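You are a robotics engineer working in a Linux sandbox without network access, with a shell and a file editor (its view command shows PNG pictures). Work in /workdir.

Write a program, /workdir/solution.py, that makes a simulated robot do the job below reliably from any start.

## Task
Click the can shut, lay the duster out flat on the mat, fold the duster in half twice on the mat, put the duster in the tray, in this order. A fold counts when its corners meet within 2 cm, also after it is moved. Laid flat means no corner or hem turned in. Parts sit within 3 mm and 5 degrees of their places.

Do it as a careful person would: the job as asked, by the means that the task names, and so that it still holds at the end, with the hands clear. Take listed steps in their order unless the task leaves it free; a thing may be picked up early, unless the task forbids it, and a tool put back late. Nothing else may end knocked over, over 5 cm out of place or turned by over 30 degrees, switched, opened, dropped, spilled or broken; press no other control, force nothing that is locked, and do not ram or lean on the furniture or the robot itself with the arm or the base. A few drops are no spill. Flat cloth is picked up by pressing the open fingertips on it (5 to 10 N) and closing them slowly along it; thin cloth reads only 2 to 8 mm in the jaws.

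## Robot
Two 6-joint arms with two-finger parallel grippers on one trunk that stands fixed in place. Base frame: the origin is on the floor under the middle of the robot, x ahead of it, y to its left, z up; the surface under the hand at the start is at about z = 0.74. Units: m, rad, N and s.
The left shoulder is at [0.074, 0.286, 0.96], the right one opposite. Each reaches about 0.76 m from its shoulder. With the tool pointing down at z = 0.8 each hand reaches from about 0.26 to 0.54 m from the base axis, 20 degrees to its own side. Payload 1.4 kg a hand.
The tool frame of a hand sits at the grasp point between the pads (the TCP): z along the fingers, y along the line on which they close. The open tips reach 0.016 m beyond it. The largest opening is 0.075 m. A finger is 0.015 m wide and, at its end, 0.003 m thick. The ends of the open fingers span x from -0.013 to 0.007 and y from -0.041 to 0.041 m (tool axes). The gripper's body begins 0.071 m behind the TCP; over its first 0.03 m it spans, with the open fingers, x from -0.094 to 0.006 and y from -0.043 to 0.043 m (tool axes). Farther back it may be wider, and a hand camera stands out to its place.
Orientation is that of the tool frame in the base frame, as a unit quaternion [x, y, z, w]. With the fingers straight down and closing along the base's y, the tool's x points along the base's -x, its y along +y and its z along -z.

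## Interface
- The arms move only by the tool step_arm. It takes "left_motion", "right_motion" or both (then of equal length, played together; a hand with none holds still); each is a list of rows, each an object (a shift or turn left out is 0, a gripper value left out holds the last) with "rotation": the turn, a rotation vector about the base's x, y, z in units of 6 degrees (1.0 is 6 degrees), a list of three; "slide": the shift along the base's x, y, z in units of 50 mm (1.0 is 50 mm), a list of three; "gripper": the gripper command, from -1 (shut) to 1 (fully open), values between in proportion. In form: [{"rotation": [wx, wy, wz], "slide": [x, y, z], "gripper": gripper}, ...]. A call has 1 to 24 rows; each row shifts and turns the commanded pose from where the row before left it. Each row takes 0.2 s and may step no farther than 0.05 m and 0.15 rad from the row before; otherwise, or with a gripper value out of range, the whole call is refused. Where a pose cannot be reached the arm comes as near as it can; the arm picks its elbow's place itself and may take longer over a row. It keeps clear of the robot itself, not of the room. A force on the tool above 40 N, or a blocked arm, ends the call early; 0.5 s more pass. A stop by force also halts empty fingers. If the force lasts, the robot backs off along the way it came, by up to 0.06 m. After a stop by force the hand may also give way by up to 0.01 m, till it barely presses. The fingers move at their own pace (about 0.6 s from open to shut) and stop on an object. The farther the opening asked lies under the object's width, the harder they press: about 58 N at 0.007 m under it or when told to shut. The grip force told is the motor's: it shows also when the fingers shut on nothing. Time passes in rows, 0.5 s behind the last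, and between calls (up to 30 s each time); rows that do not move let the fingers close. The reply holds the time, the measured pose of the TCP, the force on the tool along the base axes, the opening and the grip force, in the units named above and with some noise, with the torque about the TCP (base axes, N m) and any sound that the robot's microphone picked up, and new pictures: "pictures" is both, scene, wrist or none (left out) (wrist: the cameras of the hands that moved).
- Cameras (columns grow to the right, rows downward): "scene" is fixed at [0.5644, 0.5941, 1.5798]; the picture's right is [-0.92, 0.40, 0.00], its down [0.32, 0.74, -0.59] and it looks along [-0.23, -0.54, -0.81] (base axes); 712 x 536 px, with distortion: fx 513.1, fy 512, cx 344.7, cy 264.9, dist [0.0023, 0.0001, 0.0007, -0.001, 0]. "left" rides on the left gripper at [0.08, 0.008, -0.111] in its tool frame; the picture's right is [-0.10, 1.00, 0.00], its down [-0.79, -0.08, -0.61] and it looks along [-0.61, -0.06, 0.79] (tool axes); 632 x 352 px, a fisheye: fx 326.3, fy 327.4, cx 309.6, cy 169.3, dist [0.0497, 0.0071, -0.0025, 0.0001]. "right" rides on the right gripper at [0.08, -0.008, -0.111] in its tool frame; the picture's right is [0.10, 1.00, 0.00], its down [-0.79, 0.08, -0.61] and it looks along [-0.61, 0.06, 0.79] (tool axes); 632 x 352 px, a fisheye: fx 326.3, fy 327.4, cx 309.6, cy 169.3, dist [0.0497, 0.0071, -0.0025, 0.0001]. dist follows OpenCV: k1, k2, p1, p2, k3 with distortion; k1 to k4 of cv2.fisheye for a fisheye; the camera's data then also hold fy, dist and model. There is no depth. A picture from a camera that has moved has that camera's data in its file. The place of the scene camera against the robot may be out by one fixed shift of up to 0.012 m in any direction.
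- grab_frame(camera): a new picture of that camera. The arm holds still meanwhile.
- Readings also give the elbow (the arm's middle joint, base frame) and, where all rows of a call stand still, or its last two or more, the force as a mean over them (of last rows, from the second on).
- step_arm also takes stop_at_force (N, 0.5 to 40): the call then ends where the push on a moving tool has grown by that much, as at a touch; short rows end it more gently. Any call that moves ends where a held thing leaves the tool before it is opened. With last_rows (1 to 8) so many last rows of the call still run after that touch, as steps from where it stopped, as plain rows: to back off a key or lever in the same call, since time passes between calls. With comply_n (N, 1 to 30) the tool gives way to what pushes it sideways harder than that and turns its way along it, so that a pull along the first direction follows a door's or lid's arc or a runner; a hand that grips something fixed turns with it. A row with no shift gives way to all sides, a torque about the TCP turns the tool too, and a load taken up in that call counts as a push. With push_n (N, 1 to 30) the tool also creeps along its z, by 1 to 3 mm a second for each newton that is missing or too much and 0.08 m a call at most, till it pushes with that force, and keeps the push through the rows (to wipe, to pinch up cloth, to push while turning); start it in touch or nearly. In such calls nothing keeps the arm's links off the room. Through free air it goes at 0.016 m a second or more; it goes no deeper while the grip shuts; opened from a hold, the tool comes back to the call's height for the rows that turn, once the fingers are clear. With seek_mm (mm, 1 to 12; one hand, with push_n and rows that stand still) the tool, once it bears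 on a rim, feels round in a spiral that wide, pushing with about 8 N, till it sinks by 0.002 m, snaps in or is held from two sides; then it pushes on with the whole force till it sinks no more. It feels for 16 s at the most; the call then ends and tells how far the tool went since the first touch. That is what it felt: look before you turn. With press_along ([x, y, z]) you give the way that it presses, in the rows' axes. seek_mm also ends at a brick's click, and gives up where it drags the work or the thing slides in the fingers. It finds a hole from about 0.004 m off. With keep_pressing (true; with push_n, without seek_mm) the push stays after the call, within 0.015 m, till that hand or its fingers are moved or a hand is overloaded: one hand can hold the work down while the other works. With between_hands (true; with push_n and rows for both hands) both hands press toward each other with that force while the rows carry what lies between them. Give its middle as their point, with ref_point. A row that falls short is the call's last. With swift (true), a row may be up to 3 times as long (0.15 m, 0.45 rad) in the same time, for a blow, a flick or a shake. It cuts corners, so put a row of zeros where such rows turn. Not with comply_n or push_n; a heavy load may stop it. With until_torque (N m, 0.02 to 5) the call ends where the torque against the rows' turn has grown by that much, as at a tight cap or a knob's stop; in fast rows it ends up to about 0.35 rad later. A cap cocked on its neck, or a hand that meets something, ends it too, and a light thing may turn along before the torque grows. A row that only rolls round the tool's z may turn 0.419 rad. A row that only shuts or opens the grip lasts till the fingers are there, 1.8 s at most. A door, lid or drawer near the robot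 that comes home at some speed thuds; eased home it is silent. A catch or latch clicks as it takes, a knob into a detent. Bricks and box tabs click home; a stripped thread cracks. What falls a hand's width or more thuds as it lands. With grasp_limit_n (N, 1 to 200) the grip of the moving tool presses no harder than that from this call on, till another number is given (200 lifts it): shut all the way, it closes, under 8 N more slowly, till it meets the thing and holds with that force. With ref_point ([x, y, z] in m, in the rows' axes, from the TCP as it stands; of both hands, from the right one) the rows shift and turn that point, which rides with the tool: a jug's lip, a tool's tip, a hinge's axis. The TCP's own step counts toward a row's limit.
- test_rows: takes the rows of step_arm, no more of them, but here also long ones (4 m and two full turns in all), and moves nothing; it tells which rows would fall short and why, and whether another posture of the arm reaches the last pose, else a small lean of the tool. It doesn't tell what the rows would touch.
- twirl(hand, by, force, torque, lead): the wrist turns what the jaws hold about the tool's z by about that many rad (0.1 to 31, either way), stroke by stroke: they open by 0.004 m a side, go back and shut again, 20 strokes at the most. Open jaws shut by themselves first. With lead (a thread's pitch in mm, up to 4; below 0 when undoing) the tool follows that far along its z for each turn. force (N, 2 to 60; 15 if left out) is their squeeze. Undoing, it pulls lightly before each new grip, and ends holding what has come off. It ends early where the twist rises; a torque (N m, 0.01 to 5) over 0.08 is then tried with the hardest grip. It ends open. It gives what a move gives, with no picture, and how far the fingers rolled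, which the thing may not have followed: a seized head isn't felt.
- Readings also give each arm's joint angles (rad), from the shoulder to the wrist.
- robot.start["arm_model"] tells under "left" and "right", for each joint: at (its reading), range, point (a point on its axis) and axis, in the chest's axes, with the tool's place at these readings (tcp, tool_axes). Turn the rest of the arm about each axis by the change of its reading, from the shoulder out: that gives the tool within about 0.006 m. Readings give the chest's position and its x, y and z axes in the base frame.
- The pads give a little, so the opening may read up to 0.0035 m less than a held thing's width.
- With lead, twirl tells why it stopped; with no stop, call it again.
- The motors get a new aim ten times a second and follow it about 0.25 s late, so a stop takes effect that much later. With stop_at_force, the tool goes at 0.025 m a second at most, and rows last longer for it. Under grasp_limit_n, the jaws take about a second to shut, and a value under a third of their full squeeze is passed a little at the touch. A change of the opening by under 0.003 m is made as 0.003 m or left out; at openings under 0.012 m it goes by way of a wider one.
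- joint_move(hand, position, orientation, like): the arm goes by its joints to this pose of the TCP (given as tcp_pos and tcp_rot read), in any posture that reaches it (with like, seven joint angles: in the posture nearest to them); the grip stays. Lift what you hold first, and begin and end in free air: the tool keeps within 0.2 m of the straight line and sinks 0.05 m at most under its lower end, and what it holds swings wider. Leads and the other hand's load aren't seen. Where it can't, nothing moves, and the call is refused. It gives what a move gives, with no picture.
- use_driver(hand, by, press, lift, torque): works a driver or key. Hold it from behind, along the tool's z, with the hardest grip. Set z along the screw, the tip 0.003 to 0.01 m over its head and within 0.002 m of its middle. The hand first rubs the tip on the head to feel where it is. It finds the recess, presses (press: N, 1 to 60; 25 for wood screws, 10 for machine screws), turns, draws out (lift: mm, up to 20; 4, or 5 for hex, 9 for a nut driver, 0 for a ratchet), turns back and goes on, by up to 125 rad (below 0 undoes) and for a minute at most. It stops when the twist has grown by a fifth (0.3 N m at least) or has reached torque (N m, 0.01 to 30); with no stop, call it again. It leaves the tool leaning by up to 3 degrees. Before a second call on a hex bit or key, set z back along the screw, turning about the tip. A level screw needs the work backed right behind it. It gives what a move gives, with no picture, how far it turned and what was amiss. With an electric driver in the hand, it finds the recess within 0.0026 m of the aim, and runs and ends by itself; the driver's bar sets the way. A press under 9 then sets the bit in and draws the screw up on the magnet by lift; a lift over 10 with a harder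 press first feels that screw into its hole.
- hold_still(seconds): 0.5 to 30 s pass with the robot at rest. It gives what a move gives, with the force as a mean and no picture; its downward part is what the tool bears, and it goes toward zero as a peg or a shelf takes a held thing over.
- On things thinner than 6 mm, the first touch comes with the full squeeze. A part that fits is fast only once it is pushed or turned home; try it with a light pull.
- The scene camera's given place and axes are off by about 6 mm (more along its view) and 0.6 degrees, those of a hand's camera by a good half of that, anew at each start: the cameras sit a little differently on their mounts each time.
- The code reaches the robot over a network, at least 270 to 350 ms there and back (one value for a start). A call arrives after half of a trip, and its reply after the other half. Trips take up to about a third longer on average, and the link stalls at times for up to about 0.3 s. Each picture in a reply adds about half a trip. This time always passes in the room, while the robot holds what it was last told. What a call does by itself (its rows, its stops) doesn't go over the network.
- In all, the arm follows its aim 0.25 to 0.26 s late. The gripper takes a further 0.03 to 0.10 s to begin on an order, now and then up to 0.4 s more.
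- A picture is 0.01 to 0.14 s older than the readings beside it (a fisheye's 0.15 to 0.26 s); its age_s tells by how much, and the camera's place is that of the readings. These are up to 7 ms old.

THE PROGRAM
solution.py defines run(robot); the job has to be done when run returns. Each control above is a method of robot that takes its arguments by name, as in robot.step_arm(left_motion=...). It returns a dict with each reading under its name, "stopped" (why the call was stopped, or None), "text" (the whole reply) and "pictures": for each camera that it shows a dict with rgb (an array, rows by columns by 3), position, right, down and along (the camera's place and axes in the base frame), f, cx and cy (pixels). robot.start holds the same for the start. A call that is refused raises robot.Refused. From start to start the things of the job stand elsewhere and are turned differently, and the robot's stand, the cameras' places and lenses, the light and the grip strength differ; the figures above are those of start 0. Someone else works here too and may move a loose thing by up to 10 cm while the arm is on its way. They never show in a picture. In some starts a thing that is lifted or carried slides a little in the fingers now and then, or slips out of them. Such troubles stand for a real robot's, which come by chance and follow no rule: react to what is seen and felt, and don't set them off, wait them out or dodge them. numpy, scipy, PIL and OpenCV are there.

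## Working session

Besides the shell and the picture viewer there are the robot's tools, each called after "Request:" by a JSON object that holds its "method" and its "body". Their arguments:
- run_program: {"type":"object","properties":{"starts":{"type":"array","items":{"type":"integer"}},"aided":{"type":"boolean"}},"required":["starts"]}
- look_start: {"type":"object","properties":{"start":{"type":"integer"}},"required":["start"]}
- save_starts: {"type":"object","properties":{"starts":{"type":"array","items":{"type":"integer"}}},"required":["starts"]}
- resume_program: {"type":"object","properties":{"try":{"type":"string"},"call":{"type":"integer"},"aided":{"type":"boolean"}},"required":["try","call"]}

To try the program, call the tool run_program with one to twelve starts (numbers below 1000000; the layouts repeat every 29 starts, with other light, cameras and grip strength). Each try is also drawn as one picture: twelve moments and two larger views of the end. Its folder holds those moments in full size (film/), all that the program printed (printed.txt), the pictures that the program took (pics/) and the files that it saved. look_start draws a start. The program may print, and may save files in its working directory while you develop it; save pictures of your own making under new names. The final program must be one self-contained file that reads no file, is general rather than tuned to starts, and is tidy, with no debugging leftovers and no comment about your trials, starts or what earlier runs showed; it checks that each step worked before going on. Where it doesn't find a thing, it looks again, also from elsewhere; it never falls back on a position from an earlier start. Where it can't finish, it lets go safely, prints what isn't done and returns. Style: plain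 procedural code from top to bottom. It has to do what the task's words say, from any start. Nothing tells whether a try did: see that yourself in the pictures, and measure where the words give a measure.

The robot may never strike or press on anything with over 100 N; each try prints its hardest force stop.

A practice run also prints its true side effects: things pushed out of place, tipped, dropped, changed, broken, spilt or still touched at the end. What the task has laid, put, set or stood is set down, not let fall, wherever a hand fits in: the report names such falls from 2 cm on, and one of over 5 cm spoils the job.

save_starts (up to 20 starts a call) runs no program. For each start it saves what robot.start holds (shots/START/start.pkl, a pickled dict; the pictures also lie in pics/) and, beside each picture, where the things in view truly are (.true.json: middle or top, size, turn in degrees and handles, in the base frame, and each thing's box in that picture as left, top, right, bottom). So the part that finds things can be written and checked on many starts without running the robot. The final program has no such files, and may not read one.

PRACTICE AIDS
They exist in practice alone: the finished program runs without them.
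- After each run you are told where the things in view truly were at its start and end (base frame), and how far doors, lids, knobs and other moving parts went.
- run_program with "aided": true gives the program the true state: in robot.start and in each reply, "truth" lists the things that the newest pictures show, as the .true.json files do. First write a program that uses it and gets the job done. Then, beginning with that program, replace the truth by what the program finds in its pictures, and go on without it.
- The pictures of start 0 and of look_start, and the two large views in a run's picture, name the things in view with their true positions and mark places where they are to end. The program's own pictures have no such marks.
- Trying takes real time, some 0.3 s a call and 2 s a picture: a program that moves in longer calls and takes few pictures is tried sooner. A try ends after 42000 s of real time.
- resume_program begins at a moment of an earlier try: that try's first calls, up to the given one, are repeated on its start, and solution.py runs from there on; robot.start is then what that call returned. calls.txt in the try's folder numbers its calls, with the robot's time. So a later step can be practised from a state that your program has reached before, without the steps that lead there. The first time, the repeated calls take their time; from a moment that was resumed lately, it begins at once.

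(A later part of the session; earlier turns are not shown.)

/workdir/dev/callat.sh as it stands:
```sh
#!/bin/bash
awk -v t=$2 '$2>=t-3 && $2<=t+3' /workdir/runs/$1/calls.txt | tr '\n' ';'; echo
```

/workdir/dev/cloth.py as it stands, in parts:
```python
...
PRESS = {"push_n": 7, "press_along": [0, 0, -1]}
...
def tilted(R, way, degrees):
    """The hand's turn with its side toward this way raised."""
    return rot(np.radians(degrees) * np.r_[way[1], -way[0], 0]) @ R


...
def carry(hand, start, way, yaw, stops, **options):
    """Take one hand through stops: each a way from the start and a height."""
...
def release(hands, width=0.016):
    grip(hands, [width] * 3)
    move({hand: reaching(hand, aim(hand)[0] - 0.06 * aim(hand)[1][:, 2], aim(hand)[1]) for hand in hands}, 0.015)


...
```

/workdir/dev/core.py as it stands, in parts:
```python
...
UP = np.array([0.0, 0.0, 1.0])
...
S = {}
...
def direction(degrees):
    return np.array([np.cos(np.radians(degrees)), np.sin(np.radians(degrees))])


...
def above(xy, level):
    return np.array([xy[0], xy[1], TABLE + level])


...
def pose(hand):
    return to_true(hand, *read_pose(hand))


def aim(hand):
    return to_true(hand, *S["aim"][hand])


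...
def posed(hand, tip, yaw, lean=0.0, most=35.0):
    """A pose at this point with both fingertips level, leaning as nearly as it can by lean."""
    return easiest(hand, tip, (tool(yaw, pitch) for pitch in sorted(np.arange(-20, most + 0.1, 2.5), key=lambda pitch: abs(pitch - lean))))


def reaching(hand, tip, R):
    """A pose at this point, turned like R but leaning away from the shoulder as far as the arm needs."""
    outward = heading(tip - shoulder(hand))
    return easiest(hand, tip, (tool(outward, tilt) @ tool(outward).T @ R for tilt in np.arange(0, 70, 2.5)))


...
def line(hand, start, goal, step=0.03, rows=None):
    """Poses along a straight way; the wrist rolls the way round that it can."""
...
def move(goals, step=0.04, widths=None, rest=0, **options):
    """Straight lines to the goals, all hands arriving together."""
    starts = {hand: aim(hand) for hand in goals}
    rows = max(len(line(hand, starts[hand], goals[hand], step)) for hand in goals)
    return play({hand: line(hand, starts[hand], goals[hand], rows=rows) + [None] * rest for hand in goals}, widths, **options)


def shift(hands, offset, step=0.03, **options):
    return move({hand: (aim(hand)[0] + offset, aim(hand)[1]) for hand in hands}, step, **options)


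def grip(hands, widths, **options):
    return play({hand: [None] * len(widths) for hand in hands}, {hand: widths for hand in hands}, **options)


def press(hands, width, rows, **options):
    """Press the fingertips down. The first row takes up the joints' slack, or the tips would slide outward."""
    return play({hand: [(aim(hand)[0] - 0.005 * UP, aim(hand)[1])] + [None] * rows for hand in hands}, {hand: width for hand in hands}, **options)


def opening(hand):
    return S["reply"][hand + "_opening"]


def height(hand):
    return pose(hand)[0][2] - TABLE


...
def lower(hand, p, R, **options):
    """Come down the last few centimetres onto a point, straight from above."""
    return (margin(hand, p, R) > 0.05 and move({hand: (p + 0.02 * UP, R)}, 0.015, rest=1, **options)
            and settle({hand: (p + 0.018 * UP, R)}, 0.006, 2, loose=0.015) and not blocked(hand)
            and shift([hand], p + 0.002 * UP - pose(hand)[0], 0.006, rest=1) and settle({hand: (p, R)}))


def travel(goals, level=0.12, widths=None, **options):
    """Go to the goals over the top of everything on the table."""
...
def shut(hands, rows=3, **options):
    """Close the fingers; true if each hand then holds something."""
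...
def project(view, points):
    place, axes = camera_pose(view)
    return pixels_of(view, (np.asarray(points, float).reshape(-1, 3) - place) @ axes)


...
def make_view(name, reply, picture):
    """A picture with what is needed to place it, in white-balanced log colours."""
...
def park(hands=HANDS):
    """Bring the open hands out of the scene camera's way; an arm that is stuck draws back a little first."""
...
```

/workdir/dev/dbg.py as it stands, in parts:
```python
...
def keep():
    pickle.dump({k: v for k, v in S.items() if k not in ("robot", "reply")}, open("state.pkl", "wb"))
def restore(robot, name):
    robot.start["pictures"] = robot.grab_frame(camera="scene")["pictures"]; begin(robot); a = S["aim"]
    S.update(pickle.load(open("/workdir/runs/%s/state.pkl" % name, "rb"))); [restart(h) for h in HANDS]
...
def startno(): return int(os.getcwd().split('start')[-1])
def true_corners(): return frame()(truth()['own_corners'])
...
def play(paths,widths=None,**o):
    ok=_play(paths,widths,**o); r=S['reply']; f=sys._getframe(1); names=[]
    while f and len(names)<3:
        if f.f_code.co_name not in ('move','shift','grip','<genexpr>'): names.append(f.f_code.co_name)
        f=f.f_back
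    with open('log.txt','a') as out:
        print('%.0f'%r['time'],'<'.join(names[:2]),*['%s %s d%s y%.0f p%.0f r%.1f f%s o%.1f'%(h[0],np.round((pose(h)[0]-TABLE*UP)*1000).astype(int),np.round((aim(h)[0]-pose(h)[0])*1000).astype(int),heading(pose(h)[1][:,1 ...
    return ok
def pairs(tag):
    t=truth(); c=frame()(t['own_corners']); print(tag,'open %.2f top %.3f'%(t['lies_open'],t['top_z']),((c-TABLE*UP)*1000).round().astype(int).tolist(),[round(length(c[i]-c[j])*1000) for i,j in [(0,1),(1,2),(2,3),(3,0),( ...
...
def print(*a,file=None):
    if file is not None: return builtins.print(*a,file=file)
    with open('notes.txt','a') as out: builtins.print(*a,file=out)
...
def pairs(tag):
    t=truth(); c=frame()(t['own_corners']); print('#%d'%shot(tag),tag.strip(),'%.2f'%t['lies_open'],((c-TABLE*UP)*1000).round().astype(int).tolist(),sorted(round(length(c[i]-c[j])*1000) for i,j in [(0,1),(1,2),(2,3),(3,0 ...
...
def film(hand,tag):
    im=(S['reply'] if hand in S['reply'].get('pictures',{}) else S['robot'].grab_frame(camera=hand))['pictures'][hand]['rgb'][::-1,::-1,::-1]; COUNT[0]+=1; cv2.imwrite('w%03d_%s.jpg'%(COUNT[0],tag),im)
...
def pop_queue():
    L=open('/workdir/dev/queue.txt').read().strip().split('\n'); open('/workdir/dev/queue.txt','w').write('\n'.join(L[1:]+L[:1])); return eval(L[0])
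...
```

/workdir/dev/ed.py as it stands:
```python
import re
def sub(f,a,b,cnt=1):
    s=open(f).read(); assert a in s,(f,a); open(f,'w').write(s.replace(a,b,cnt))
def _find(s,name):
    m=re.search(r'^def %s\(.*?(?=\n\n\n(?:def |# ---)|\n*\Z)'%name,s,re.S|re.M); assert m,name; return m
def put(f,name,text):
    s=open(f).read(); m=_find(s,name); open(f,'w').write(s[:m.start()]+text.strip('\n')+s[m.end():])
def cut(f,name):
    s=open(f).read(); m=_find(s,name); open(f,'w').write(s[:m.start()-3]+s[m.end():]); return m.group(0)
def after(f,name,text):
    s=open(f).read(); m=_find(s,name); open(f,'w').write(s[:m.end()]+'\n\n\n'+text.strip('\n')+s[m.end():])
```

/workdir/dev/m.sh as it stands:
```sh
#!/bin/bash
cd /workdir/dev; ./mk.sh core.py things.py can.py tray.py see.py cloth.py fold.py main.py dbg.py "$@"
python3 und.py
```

```bash
cd /workdir/dev; grep -E '^==' ../runs/112_start70/notes.txt | tr '\n' ' '; t=$(grep -E '^== once' ../runs/112_start70/notes.txt | head -1 | sed 's/.*t=//'); ./callat.sh 112_start70 $t; grep -E 'oncer|truly' ../runs/112_start70/notes.txt | sed -n '3,6p'; cat > e55.py <<'E'
V={}; LIMIT=9999
def setup(): pass
def try_pinch(hand, xy, yaw, width, force, rows, lean=0):
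    R = posed(hand, above(xy, 0), yaw, lean)[1]; push = dict(PRESS, push_n=force)
    travel({hand: (above(xy, 0.04), R)}, 0.06, {hand: width})
    lower(hand, above(xy, 0.009), R, widths={hand: width})
    press([hand], width, 6, **push); z=height(hand)
    shut([hand], rows, **push)
    move({hand: (above(aim(hand)[0], 0.015), R)}, 0.012, rest=1)
    print("w %.0f f %.0f rows %d lean %d z %.1f -> o %.1f" % (width*1000, force, rows, lean, z*1000, opening(hand)*1000)); film(hand, "o%.1f"%(opening(hand)*1000))
    move({hand: (above(aim(hand)[0], 0.008), R)}, 0.012)
    press([hand], 0, 5, **PRESS)
    grip([hand], width * np.array([0.2, 0.4, 0.6, 0.8, 1, 1, 1]), **PRESS)
    shift([hand], 0.05*UP)
def run(robot):
    restore(robot, "112_start%d" % startno())
    c=pairs("start")
    for share,inside,width,force,rows in ((0.5,0.006,0.06,20,12),(0.17,0.006,0.046,12,3),(0.83,0.003,0.075,7,10)):
        c=true_corners()[S["roles"]]
        try_pinch("left", c[0,:2]+share*(c[3,:2]-c[0,:2])+[inside,0], 0, width, force, rows); pairs("after")
E
./m.sh e55.py
```

```text
== can t=95 == tray t=122 == flat True t=287 == once t=366 == twice t=452 == stowed t=494 164 366.5 s step_arm;165 366.8 s grab_frame;166 367.8 s grab_frame;
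#5 truly t=287 0.99 [30, 30, 29, 29, 41, 42] z [0 1 0 0]
#6 truly t=287 0.99 [30, 30, 29, 29, 41, 42] z [0 1 0 0]
#11 oncer 0.51 [[344, -150, 2], [337, -148, 8], [340, 148, 1], [344, 148, 1]]
#12 truly 0.51 [[344, -150, 2], [337, -148, 8], [340, 148, 1], [344, 148, 1]]
dups ['play', 'fold_once', 'run', 'report', 'pairs']
shadow cloth in layer_gap
undefined run {'refusal'}
```

Request:
{"method": "resume_program", "body": {"try": "112_start70", "call": 166, "aided": true}}

```text
start 70: the program ran to its end; ended at 467 s after 49 calls; force stops 0; side effects: none; picture: runs/117_start70/film.png
truly, at the start (base frame, m): wax can middle [0.394, -0.357, 0.759], turned -124.0 degrees; wax can lid middle [0.324, -0.249, 0.746], turned -170.0 degrees; duster middle [0.512, -0.221, 0.758], its own corners [[0.452, -0.207, 0.741], [0.44, -0.294, 0.755], [0.557, -0.184, 0.743], [0.491, -0.111, 0.744]], 25% lying open; mat top [0.46, 0.005, 0.74], turned -90.0 degrees; tray top [0.453, 0.266, 0.744], turned -116.0 degrees; crayon middle [0.372, -0.461, 0.748], turned -20.0 degrees; tray middle [0.453, 0.266, 0.755], turned -116.0 degrees
truly, at the end (base frame, m): wax can middle [0.393, -0.356, 0.759], turned -123.0 degrees; wax can lid middle [0.393, -0.356, 0.777], turned -158.0 degrees; duster middle [0.387, 0.006, 0.744], its own corners [[0.315, 0.114, 0.741], [0.302, -0.116, 0.748], [0.304, -0.118, 0.742], [0.336, 0.074, 0.741]], 46% lying open; mat top [0.46, 0.005, 0.74], turned -90.0 degrees; tray top [0.461, 0.325, 0.744], turned -91.0 degrees; tray middle [0.461, 0.325, 0.755], turned -91.0 degrees; crayon middle [0.372, -0.461, 0.748], turned -20.0 degrees
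```

```bash
cd /workdir/dev; cat ../runs/117_start70/notes.txt; python3 - <<'E'
import cv2,glob,numpy as np
d='/workdir/runs/117_start70/'
w=[cv2.resize(cv2.imread(f),(420,234)) for f in sorted(glob.glob(d+'w*.jpg'))]; s=[cv2.imread(f) for f in sorted(glob.glob(d+'s0*.jpg'))]
cv2.imwrite('/workdir/tmp/a.png',np.vstack([np.hstack(w),np.hstack(s)]))
E
```

```text
#1 start 0.51 [[344, -150, 2], [337, -148, 8], [340, 148, 1], [344, 148, 1]]
w 60 f 20 rows 12 lean 0 z 0.0 -> o 8.9
#3 after 0.49 [[317, -133, 2], [312, -123, 7], [335, 139, 2], [338, 138, 1]]
w 46 f 12 rows 3 lean 0 z 1.1 -> o 2.2
#5 after 0.49 [[313, -132, 1], [313, -132, 9], [336, 143, 2], [339, 142, 1]]
w 75 f 7 rows 10 lean 0 z 0.6 -> o 3.7
#7 after 0.46 [[308, -122, 2], [306, -120, 8], [320, 110, 1], [341, 70, 1]]
```

View /workdir/tmp/a.png

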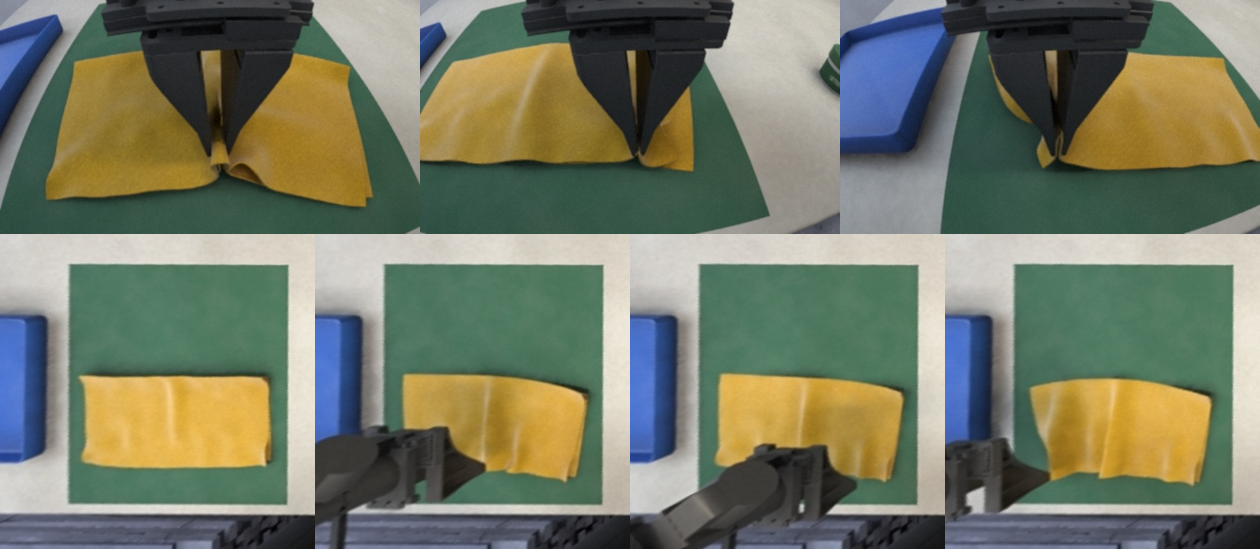

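```bash
cd /workdir/dev; cat > e56.py <<'E'
LIMIT=9999
def setup(): pass
def scene(tag, hand="left", half=90):
    g=S['robot'].grab_frame(camera='scene')['pictures']['scene']; v=make_view('scene',S['reply'],g); u,w=project(v,above(pose(hand)[0],height(hand)/2))[0]; COUNT[0]+=1
    cv2.imwrite("s%03d_%s.jpg"%(COUNT[0],tag),cv2.resize(cv2.getRectSubPix(g['rgb'][...,::-1].copy(),(2*half,2*half),(float(u),float(w)))[::-1,::-1],(315,315)))
def run(robot):
    restore(robot, "112_start%d" % startno()); V=pop_queue(); print(V)
    c=pairs("start"); hand="left"; width=V["w"]; push=dict(PRESS,push_n=V["f"])
    xy=(c[0,:2]+c[3,:2])/2+[V["x"],V["y"]]; R=posed(hand, above(xy,0), 0)[1]
    travel({hand: (above(xy, 0.04), R), "right": posed("right",above(xy+[-0.08,-0.2],0.1),65,25)}, 0.08, {hand: width})
    lower(hand, above(xy, 0.009), R, widths={hand: width})
    press([hand], width, 6, **push); print("at",pose(hand)[0][:2]-xy)
    shut([hand], V["rows"], **push); print("at",pose(hand)[0][:2]-xy, opening(hand)); film("right","pinched")
    way=direction(90)
    carry(hand, xy, way, 0, [(0,0.05)]); film("right","up")
    carry(hand, xy, way, 0, [(0,0.18)]); film("right","hang"); pairs("hang")
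    carry(hand, xy, way, 0, [(-0.09,0.18),(-0.085,0.15),(-0.025,0.1)]); film("right","half")
    carry(hand, xy, way, 0, [(0.045,0.04),(0.1,0.012)]); film("right","laid"); pairs("laid")
    release([hand],0.03); film("right","free"); park(); pairs("done"); keep()
E
cat > wv.py <<'E'
import cv2,glob,sys,numpy as np
d=sorted(glob.glob('/workdir/runs/%s_*'%sys.argv[1]))[0]+'/'; print(open(d+'notes.txt').read())
def rows(ims,n):
    ims=ims+[np.zeros_like(ims[0])]*(-len(ims)%n); return [np.hstack(ims[i:i+n]) for i in range(0,len(ims),n)]
w=[cv2.resize(cv2.imread(f),(420,234)) for f in sorted(glob.glob(d+'w*.jpg'))]; s=[cv2.imread(f) for f in sorted(glob.glob(d+'s0*.jpg'))][-4:]
cv2.imwrite('/workdir/tmp/a.png',np.vstack((rows(w,3) if w else [])+rows(s,4)))
E
echo 'dict(w=0.05,f=20,rows=12,x=0.055,y=0.002)' > queue.txt; ./m.sh e56.py
```

```text
dups ['play', 'fold_once', 'run', 'report', 'pairs']
shadow cloth in layer_gap
undefined run {'refusal'}
```

Request:
{"method": "resume_program", "body": {"try": "112_start70", "call": 166, "aided": true}}

```text
start 70: the program ran to its end; ended at 408 s after 24 calls; force stops 0; side effects: none; picture: runs/118_start70/film.png
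truly, at the start (base frame, m): wax can middle [0.394, -0.357, 0.759], turned -124.0 degrees; wax can lid middle [0.324, -0.249, 0.746], turned -170.0 degrees; duster middle [0.512, -0.221, 0.758], its own corners [[0.452, -0.207, 0.741], [0.44, -0.294, 0.755], [0.557, -0.184, 0.743], [0.491, -0.111, 0.744]], 25% lying open; mat top [0.46, 0.005, 0.74], turned -90.0 degrees; tray top [0.453, 0.266, 0.744], turned -116.0 degrees; crayon middle [0.372, -0.461, 0.748], turned -20.0 degrees; tray middle [0.453, 0.266, 0.755], turned -116.0 degrees
truly, at the end (base frame, m): wax can middle [0.393, -0.356, 0.759], turned -123.0 degrees; wax can lid middle [0.393, -0.356, 0.777], turned -158.0 degrees; duster middle [0.4, 0.012, 0.752], its own corners [[0.351, -0.03, 0.742], [0.345, -0.034, 0.749], [0.376, -0.125, 0.741], [0.48, 0.031, 0.741]], 29% lying open; mat top [0.46, 0.005, 0.74], turned -90.0 degrees; tray top [0.461, 0.325, 0.744], turned -91.0 degrees; crayon middle [0.372, -0.461, 0.748], turned -20.0 degrees; tray middle [0.461, 0.325, 0.755], turned -91.0 degrees
```

```bash
cd /workdir/dev; python3 wv.py 118
```

```text
{'w': 0.05, 'f': 20, 'rows': 12, 'x': 0.055, 'y': 0.002}
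#1 start 0.51 [[344, -150, 2], [337, -148, 8], [340, 148, 1], [344, 148, 1]]
at [-0.001  0.   ]
at [-0.    -0.001] 0.0022
#5 hang 0.19 [[395, -131, 2], [357, -2, 38], [367, 20, 34], [476, 107, 1]]
#8 laid 0.29 [[380, -128, 1], [350, -37, 9], [355, -33, 2], [485, 26, 1]]
#10 done 0.29 [[380, -129, 1], [349, -38, 9], [355, -34, 2], [485, 26, 1]]
```

View /workdir/tmp/a.png

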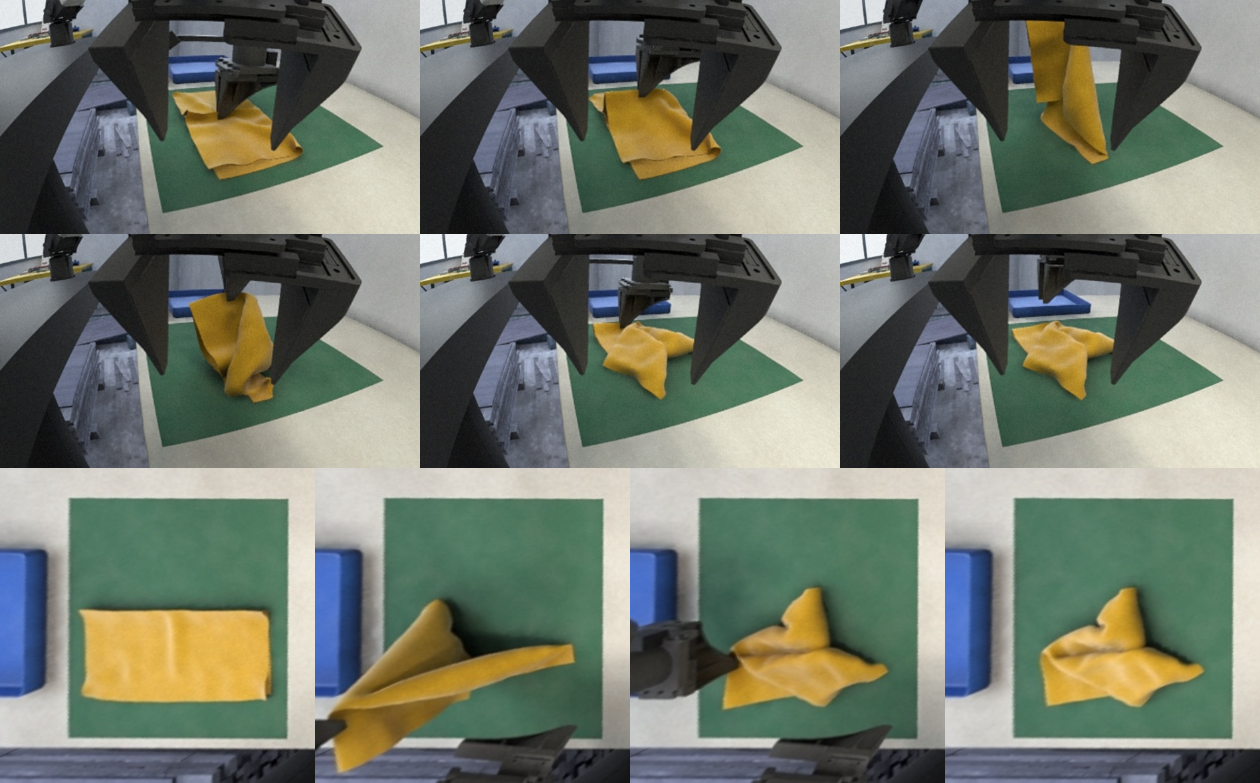

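```bash
cd /workdir/dev; cat > e55.py <<'E'
V={}; LIMIT=9999
def setup(): pass
def try_pinch(hand, xy, yaw, width, force, rows, lean=0):
    R = posed(hand, above(xy, 0), yaw, lean)[1]; push = dict(PRESS, push_n=force)
    travel({hand: (above(xy, 0.04), R)}, 0.05, {hand: width})
    lower(hand, above(xy, 0.009), R, widths={hand: width})
    ok=press([hand], width, 6, **push); z=height(hand); c0=true_corners()[S["roles"]]; roll=np.degrees(pose(hand)[1][2,1])
    shut([hand], rows, **push)
    d=(true_corners()[S["roles"]]-c0)*1000
    print("w %.0f f %.0f rows %d lean %d z %.1f roll %.1f -> o %.1f" % (width*1000, force, rows, lean, z*1000, roll, opening(hand)*1000), ok, d[:,1].round()); film(hand, "o%.1f"%(opening(hand)*1000))
    grip([hand], width * np.array([0.2, 0.4, 0.6, 0.8, 1, 1, 1]), **push)
    shift([hand], 0.07*UP)
def run(robot):
    restore(robot, "112_start%d" % startno())
    c=pairs("start")
    for share,inside,width,force,rows in pop_queue():
        c=true_corners()[S["roles"]]
        try_pinch("left", c[0,:2]+share*(c[3,:2]-c[0,:2])+[inside,0], 0, width, force, rows)
    park(); pairs("after")
E
echo '[(0.5,0.055,0.075,20,12),(0.22,0.055,0.062,28,12),(0.78,0.055,0.075,10,12),(0.35,0.02,0.062,20,12),(0.65,0.006,0.05,20,12),(0.2,0.006,0.06,12,12)]' > queue.txt; ./m.sh e55.py
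```

```text
dups ['play', 'fold_once', 'run', 'report', 'pairs']
shadow cloth in layer_gap
undefined run {'refusal'}
```

Request:
{"method": "resume_program", "body": {"try": "112_start70", "call": 166, "aided": true}}

```text
start 70: the program ran to its end; ended at 546 s after 89 calls; force stops 1, the hardest at 57 N; side effects: none; picture: runs/119_start70/film.png
truly, at the start (base frame, m): wax can middle [0.394, -0.357, 0.759], turned -124.0 degrees; wax can lid middle [0.324, -0.249, 0.746], turned -170.0 degrees; duster middle [0.512, -0.221, 0.758], its own corners [[0.452, -0.207, 0.741], [0.44, -0.294, 0.755], [0.557, -0.184, 0.743], [0.491, -0.111, 0.744]], 25% lying open; mat top [0.46, 0.005, 0.74], turned -90.0 degrees; tray top [0.453, 0.266, 0.744], turned -116.0 degrees; crayon middle [0.372, -0.461, 0.748], turned -20.0 degrees; tray middle [0.453, 0.266, 0.755], turned -116.0 degrees
truly, at the end (base frame, m): wax can middle [0.393, -0.356, 0.759], turned -123.0 degrees; wax can lid middle [0.393, -0.356, 0.777], turned -158.0 degrees; duster middle [0.389, 0.069, 0.747], its own corners [[0.292, 0.135, 0.742], [0.368, 0.007, 0.742], [0.376, -0.031, 0.743], [0.295, 0.132, 0.741]], 32% lying open; mat top [0.46, 0.005, 0.74], turned -90.0 degrees; tray top [0.461, 0.325, 0.744], turned -91.0 degrees; crayon middle [0.372, -0.461, 0.748], turned -20.0 degrees; tray middle [0.461, 0.325, 0.755], turned -91.0 degrees
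```

```bash
cd /workdir/dev; python3 wv.py 119
```

```text
#1 start 0.51 [[344, -150, 2], [337, -148, 8], [340, 148, 1], [344, 148, 1]]
w 75 f 20 rows 12 lean 0 z -0.7 roll -0.2 -> o 3.7 True [ 13.  25. -30. -28.]
w 62 f 28 rows 12 lean 0 z -0.3 roll 0.1 -> o 3.3 True [-20. -19. -57. -54.]
w 75 f 10 rows 12 lean 0 z 0.2 roll -0.6 -> o 8.1 True [17.  6.  0.  0.]
w 62 f 20 rows 12 lean 0 z 1.2 roll -0.1 -> o 7.0 True [18. 25.  0.  0.]
w 50 f 20 rows 12 lean 0 z 3.7 roll -0.8 -> o 10.4 True [ 0.  0. -3. -4.]
w 60 f 12 rows 12 lean 0 z 0.2 roll -0.1 -> o 3.7 True [ 13. -14.   0.   0.]
#8 after 0.32 [[380, -35, 3], [373, 3, 2], [297, 131, 2], [300, 128, 1]]
```

View /workdir/tmp/a.png

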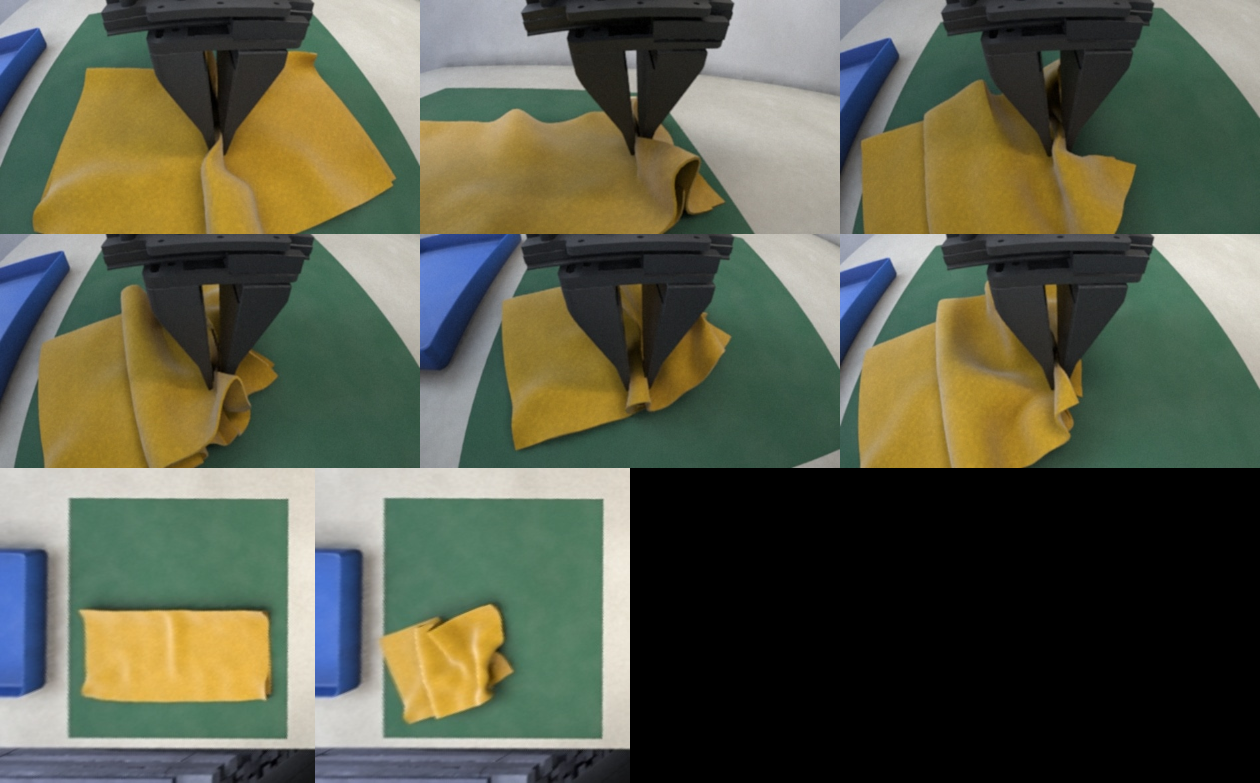

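```bash
cd /workdir/dev; grep STOP ../runs/119_start70/log.txt | cut -c1-200; echo 'dict(w=0.075,f=18,rows=12,x=0.055,y=0.002)' > queue.txt; ./m.sh e56.py
```

```text
413 shut<try_pinch l [ 440 -100    2] d[0 0 0] y-0 p25 r-1.7 f[0 0 5] o18.9 STOP stopped in row 8 (left hand): the held thing left the tool; the commanded pose is now the measured one 
480 try_pinch<run l [382  27   1] d[0 0 0] y-1 p-0 r-1.8 f[ 2 -1  2] o12.2 STOP stopped in row 1 (left hand): the force on the tool passed its limit at 57 N (the readings are from after the   stops so
533 shut<try_pinch l [382   2   1] d[0 0 0] y0 p0 r0.5 f[1 1 3] o7.8 STOP stopped in row 10 (left hand): the held thing left the tool; the commanded pose is now the measured one  stops so far: 1, the 
dups ['play', 'fold_once', 'run', 'report', 'pairs']
shadow cloth in layer_gap
undefined run {'refusal'}
```

Request:
{"method": "resume_program", "body": {"try": "112_start70", "call": 166, "aided": true}}

```text
start 70: the program ran to its end; ended at 414 s after 27 calls; force stops 0; side effects: none; picture: runs/120_start70/film.png
truly, at the start (base frame, m): wax can middle [0.394, -0.357, 0.759], turned -124.0 degrees; wax can lid middle [0.324, -0.249, 0.746], turned -170.0 degrees; duster middle [0.512, -0.221, 0.758], its own corners [[0.452, -0.207, 0.741], [0.44, -0.294, 0.755], [0.557, -0.184, 0.743], [0.491, -0.111, 0.744]], 25% lying open; mat top [0.46, 0.005, 0.74], turned -90.0 degrees; tray top [0.453, 0.266, 0.744], turned -116.0 degrees; crayon middle [0.372, -0.461, 0.748], turned -20.0 degrees; tray middle [0.453, 0.266, 0.755], turned -116.0 degrees
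truly, at the end (base frame, m): wax can middle [0.393, -0.356, 0.759], turned -123.0 degrees; wax can lid middle [0.393, -0.356, 0.777], turned -158.0 degrees; duster middle [0.398, 0.057, 0.745], its own corners [[0.33, -0.001, 0.743], [0.333, -0.017, 0.752], [0.34, -0.032, 0.743], [0.347, -0.029, 0.741]], 27% lying open; mat top [0.46, 0.005, 0.74], turned -90.0 degrees; tray top [0.461, 0.325, 0.744], turned -91.0 degrees; crayon middle [0.372, -0.461, 0.748], turned -20.0 degrees; tray middle [0.461, 0.325, 0.755], turned -91.0 degrees
```

```bash
cd /workdir/dev; python3 wv.py 120
```

```text
{'w': 0.075, 'f': 18, 'rows': 12, 'x': 0.055, 'y': 0.002}
#1 start 0.51 [[344, -150, 2], [337, -148, 8], [340, 148, 1], [344, 148, 1]]
at [ 0.002 -0.002]
at [0.002 0.   ] 0.0026
#5 hang 0.09 [[369, -13, 38], [365, -14, 53], [358, 23, 52], [370, 6, 37]]
#8 laid 0.24 [[344, -36, 3], [338, -21, 12], [335, -5, 3], [350, -33, 1]]
#10 done 0.27 [[344, -36, 3], [338, -21, 12], [335, -5, 3], [351, -33, 1]]
```

View /workdir/tmp/a.png

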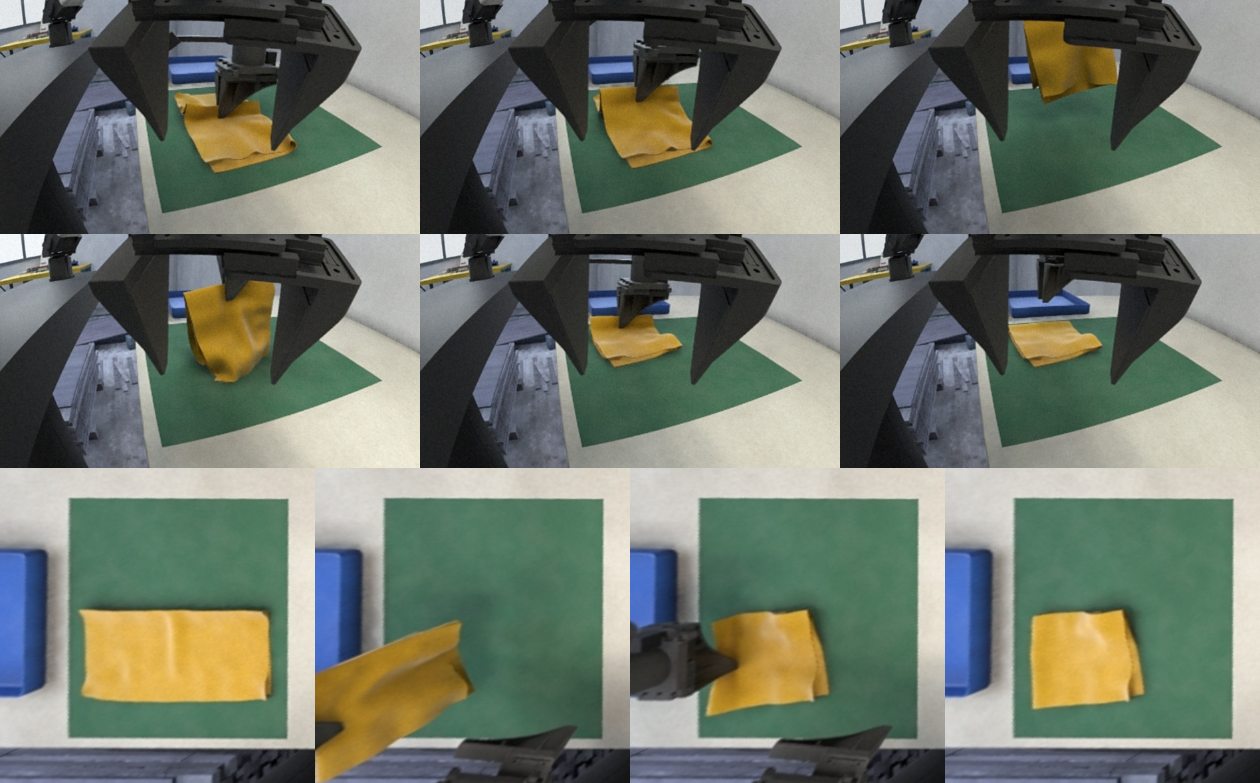

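```bash
cd /workdir/dev; cat > e56.py <<'E'
LIMIT=9999
def setup(): pass
def run(robot):
    V=pop_queue(); restore(robot, "%s_start%d" % (V.get("run","112"),startno())); print(V)
    c=pairs("start"); hand="left"; width=V["w"]
    xy=(c[0,:2]+c[3,:2])/2+[V["x"],V["y"]]; R=posed(hand, above(xy,0), 0)[1]
    travel({hand: (above(xy, 0.04), R), "right": posed("right",above(xy+[-0.08,-0.2],0.1),65,25)}, 0.08, {hand: width})
    lower(hand, above(xy, 0.009), R, widths={hand: width})
    press([hand], width, 6, **dict(PRESS,push_n=V["seq"][0][1]))
    for to,f,rows in V["seq"]:
        ok=grip([hand], np.linspace(width,to/1000,rows+1)[1:], **dict(PRESS,push_n=f)); width=to/1000
        print(to,f,"o%.1f"%(opening(hand)*1000),((true_corners()[S["roles"]]-c)[:,1]*1000).round(),"" if ok else "STOP",np.round(S["reply"]["left_wrist_force"]),(pose(hand)[0][:2]-xy)*1000)
    way=direction(90); T=V["tilt"]
    def go(stops):
        path,last=[],aim(hand)
        for ahead,level,tilt in stops:
            p,Q=posed(hand,above(xy+ahead*way,level),0); goal=reaching(hand,p,tilted(Q,way,-tilt)); path,last=path+line(hand,last,goal,0.018),goal
        play({hand:path+[None]*2})
    go([(0,0.18,0)]); pairs("hang")
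    go([(-0.09,0.18,0),(-0.085,0.15,0),(-0.025,0.1,T*0.4)]); film("right","half")
    go([(0.045,0.04,T),(0.1,0.012,T)]); film("right","laid")
    release([hand],0.016); film("right","free"); park(); pairs("done"); keep()
E
echo 'dict(w=0.075,seq=[(60,26,3),(45,26,3),(30,26,3),(15,26,3),(0,26,3)],x=0.055,y=0.002,tilt=50)' > queue.txt; ./m.sh e56.py
```

```text
dups ['play', 'fold_once', 'run', 'report', 'pairs']
shadow cloth in layer_gap
undefined run {'refusal'}
```

Request:
{"method": "resume_program", "body": {"try": "112_start70", "call": 166, "aided": true}}

```text
start 70: the program ran to its end; ended at 415 s after 30 calls; force stops 0; side effects: none; picture: runs/121_start70/film.png
truly, at the start (base frame, m): wax can middle [0.394, -0.357, 0.759], turned -124.0 degrees; wax can lid middle [0.324, -0.249, 0.746], turned -170.0 degrees; duster middle [0.512, -0.221, 0.758], its own corners [[0.452, -0.207, 0.741], [0.44, -0.294, 0.755], [0.557, -0.184, 0.743], [0.491, -0.111, 0.744]], 25% lying open; mat top [0.46, 0.005, 0.74], turned -90.0 degrees; tray top [0.453, 0.266, 0.744], turned -116.0 degrees; crayon middle [0.372, -0.461, 0.748], turned -20.0 degrees; tray middle [0.453, 0.266, 0.755], turned -116.0 degrees
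truly, at the end (base frame, m): wax can middle [0.393, -0.356, 0.759], turned -123.0 degrees; wax can lid middle [0.393, -0.356, 0.777], turned -158.0 degrees; duster middle [0.405, 0.055, 0.746], its own corners [[0.337, -0.01, 0.745], [0.332, -0.012, 0.748], [0.348, -0.032, 0.744], [0.355, -0.029, 0.742]], 27% lying open; mat top [0.46, 0.005, 0.74], turned -90.0 degrees; tray top [0.461, 0.325, 0.744], turned -91.0 degrees; crayon middle [0.372, -0.461, 0.748], turned -20.0 degrees; tray middle [0.461, 0.325, 0.755], turned -91.0 degrees
```

```bash
cd /workdir/dev; python3 wv.py 121
```

```text
{'w': 0.075, 'seq': [(60, 26, 3), (45, 26, 3), (30, 26, 3), (15, 26, 3), (0, 26, 3)], 'x': 0.055, 'y': 0.002, 'tilt': 50}
#1 start 0.51 [[344, -150, 2], [337, -148, 8], [340, 148, 1], [344, 148, 1]]
60 26 o59.6 [ 8.  8. -8. -8.]  [-3.  2. 21.] [ 0.229 -0.6  ]
45 26 o45.9 [ 16.  17. -13. -12.]  [-2.  4. 26.] [0.024 0.647]
30 26 o40.3 [ 18.  19. -16. -16.] STOP [ 3. -2.  3.] [0.48  0.274]
15 26 o15.2 [ 14.  24. -32. -20.]  [-3.  4. 17.] [ 0.928 -2.028]
0 26 o3.0 [ 13.  24. -37. -21.]  [-3.  4. 24.] [ 1.346 -6.348]
#2 hang 0.08 [[370, -11, 14], [366, -14, 28], [357, 23, 29], [370, 8, 13]]
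#6 done 0.27 [[352, -36, 4], [337, -16, 8], [342, -14, 5], [359, -33, 2]]
```

```bash
cd /workdir/dev; grep STOP ../runs/12[01]_start70/log.txt | cut -c1-220; python3 - <<'E'
exec(open('ed.py').read())
sub('e56.py','''        ok=grip([hand], np.linspace(width,to/1000,rows+1)[1:], **dict(PRESS,push_n=f)); width=to/1000
''','''        if f<=0: move({hand:(above(aim(hand)[0],-f/1000),aim(hand)[1])},0.012,rest=2); print("z",height(hand))
        ok=grip([hand], np.linspace(width,to/1000,rows+1)[1:], **(dict(PRESS,push_n=f) if f>0 else {})); width=to/1000
''')
E
echo 'dict(w=0.075,seq=[(65,12,2),(55,12,2),(45,12,2),(38,12,2),(20,-6,3),(0,-6,3)],x=0.055,y=0.002,tilt=50)' > queue.txt; ./m.sh e56.py
```

```text
../runs/120_start70/log.txt:386 shut<run l [402   2   1] d[0 0 0] y-0 p-0 r-0.6 f[1 0 3] o24.4 STOP stopped in row 8 (left hand): the held thing left the tool; the commanded pose is now the measured one 
../runs/121_start70/log.txt:388 run<<module> l [400   1   0] d[0 0 0] y1 p-1 r-0.4 f[ 3 -2  3] o40.3 STOP stopped in row 1 (left hand): the held thing left the tool; the commanded pose is now the measured one 
dups ['play', 'fold_once', 'run', 'report', 'pairs']
shadow cloth in layer_gap
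undefined run {'refusal'}
```

Request:
{"method": "resume_program", "body": {"try": "112_start70", "call": 166, "aided": true}}

```text
start 70: the program ran to its end; ended at 418 s after 32 calls; force stops 0; side effects: none; picture: runs/122_start70/film.png
truly, at the start (base frame, m): wax can middle [0.394, -0.357, 0.759], turned -124.0 degrees; wax can lid middle [0.324, -0.249, 0.746], turned -170.0 degrees; duster middle [0.512, -0.221, 0.758], its own corners [[0.452, -0.207, 0.741], [0.44, -0.294, 0.755], [0.557, -0.184, 0.743], [0.491, -0.111, 0.744]], 25% lying open; mat top [0.46, 0.005, 0.74], turned -90.0 degrees; tray top [0.453, 0.266, 0.744], turned -116.0 degrees; crayon middle [0.372, -0.461, 0.748], turned -20.0 degrees; tray middle [0.453, 0.266, 0.755], turned -116.0 degrees
truly, at the end (base frame, m): wax can middle [0.393, -0.356, 0.759], turned -123.0 degrees; wax can lid middle [0.393, -0.356, 0.777], turned -158.0 degrees; duster middle [0.401, 0.056, 0.744], its own corners [[0.332, -0.012, 0.741], [0.331, -0.016, 0.752], [0.337, -0.021, 0.745], [0.337, -0.019, 0.742]], 27% lying open; mat top [0.46, 0.005, 0.74], turned -90.0 degrees; tray top [0.461, 0.325, 0.744], turned -91.0 degrees; crayon middle [0.372, -0.461, 0.748], turned -20.0 degrees; tray middle [0.461, 0.325, 0.755], turned -91.0 degrees
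```

```bash
cd /workdir/dev; python3 wv.py 122
```

```text
{'w': 0.075, 'seq': [(65, 12, 2), (55, 12, 2), (45, 12, 2), (38, 12, 2), (20, -6, 3), (0, -6, 3)], 'x': 0.055, 'y': 0.002, 'tilt': 50}
#1 start 0.51 [[344, -150, 2], [337, -148, 8], [340, 148, 1], [344, 148, 1]]
65 12 o63.3 [ 5.  6. -5. -5.]  [-1.  2. 13.] [ 0.63  -0.735]
55 12 o55.9 [  9.  10. -10. -10.]  [-4.  3. 13.] [ 1.339 -1.073]
45 12 o42.9 [ 13.  14. -15. -15.]  [-1.  3. 12.] [ 1.034 -0.752]
38 12 o35.9 [ 16.  17. -19. -19.]  [-2.  4. 12.] [ 1.037 -1.154]
z 0.00283287565342194
20 -6 o20.4 [ 19.  22. -19. -18.]  [ 2. -2. -0.] [ 2.008 -0.287]
z 0.0030443653823067907
0 -6 o3.3 [ 29.  31. -26. -26.]  [ 2. -2. -1.] [ 1.805 -0.39 ]
#2 hang 0.07 [[366, -12, 41], [358, -15, 46], [355, 16, 45], [361, 5, 42]]
#6 done 0.27 [[341, -25, 5], [336, -20, 12], [337, -16, 1], [342, -23, 2]]
```

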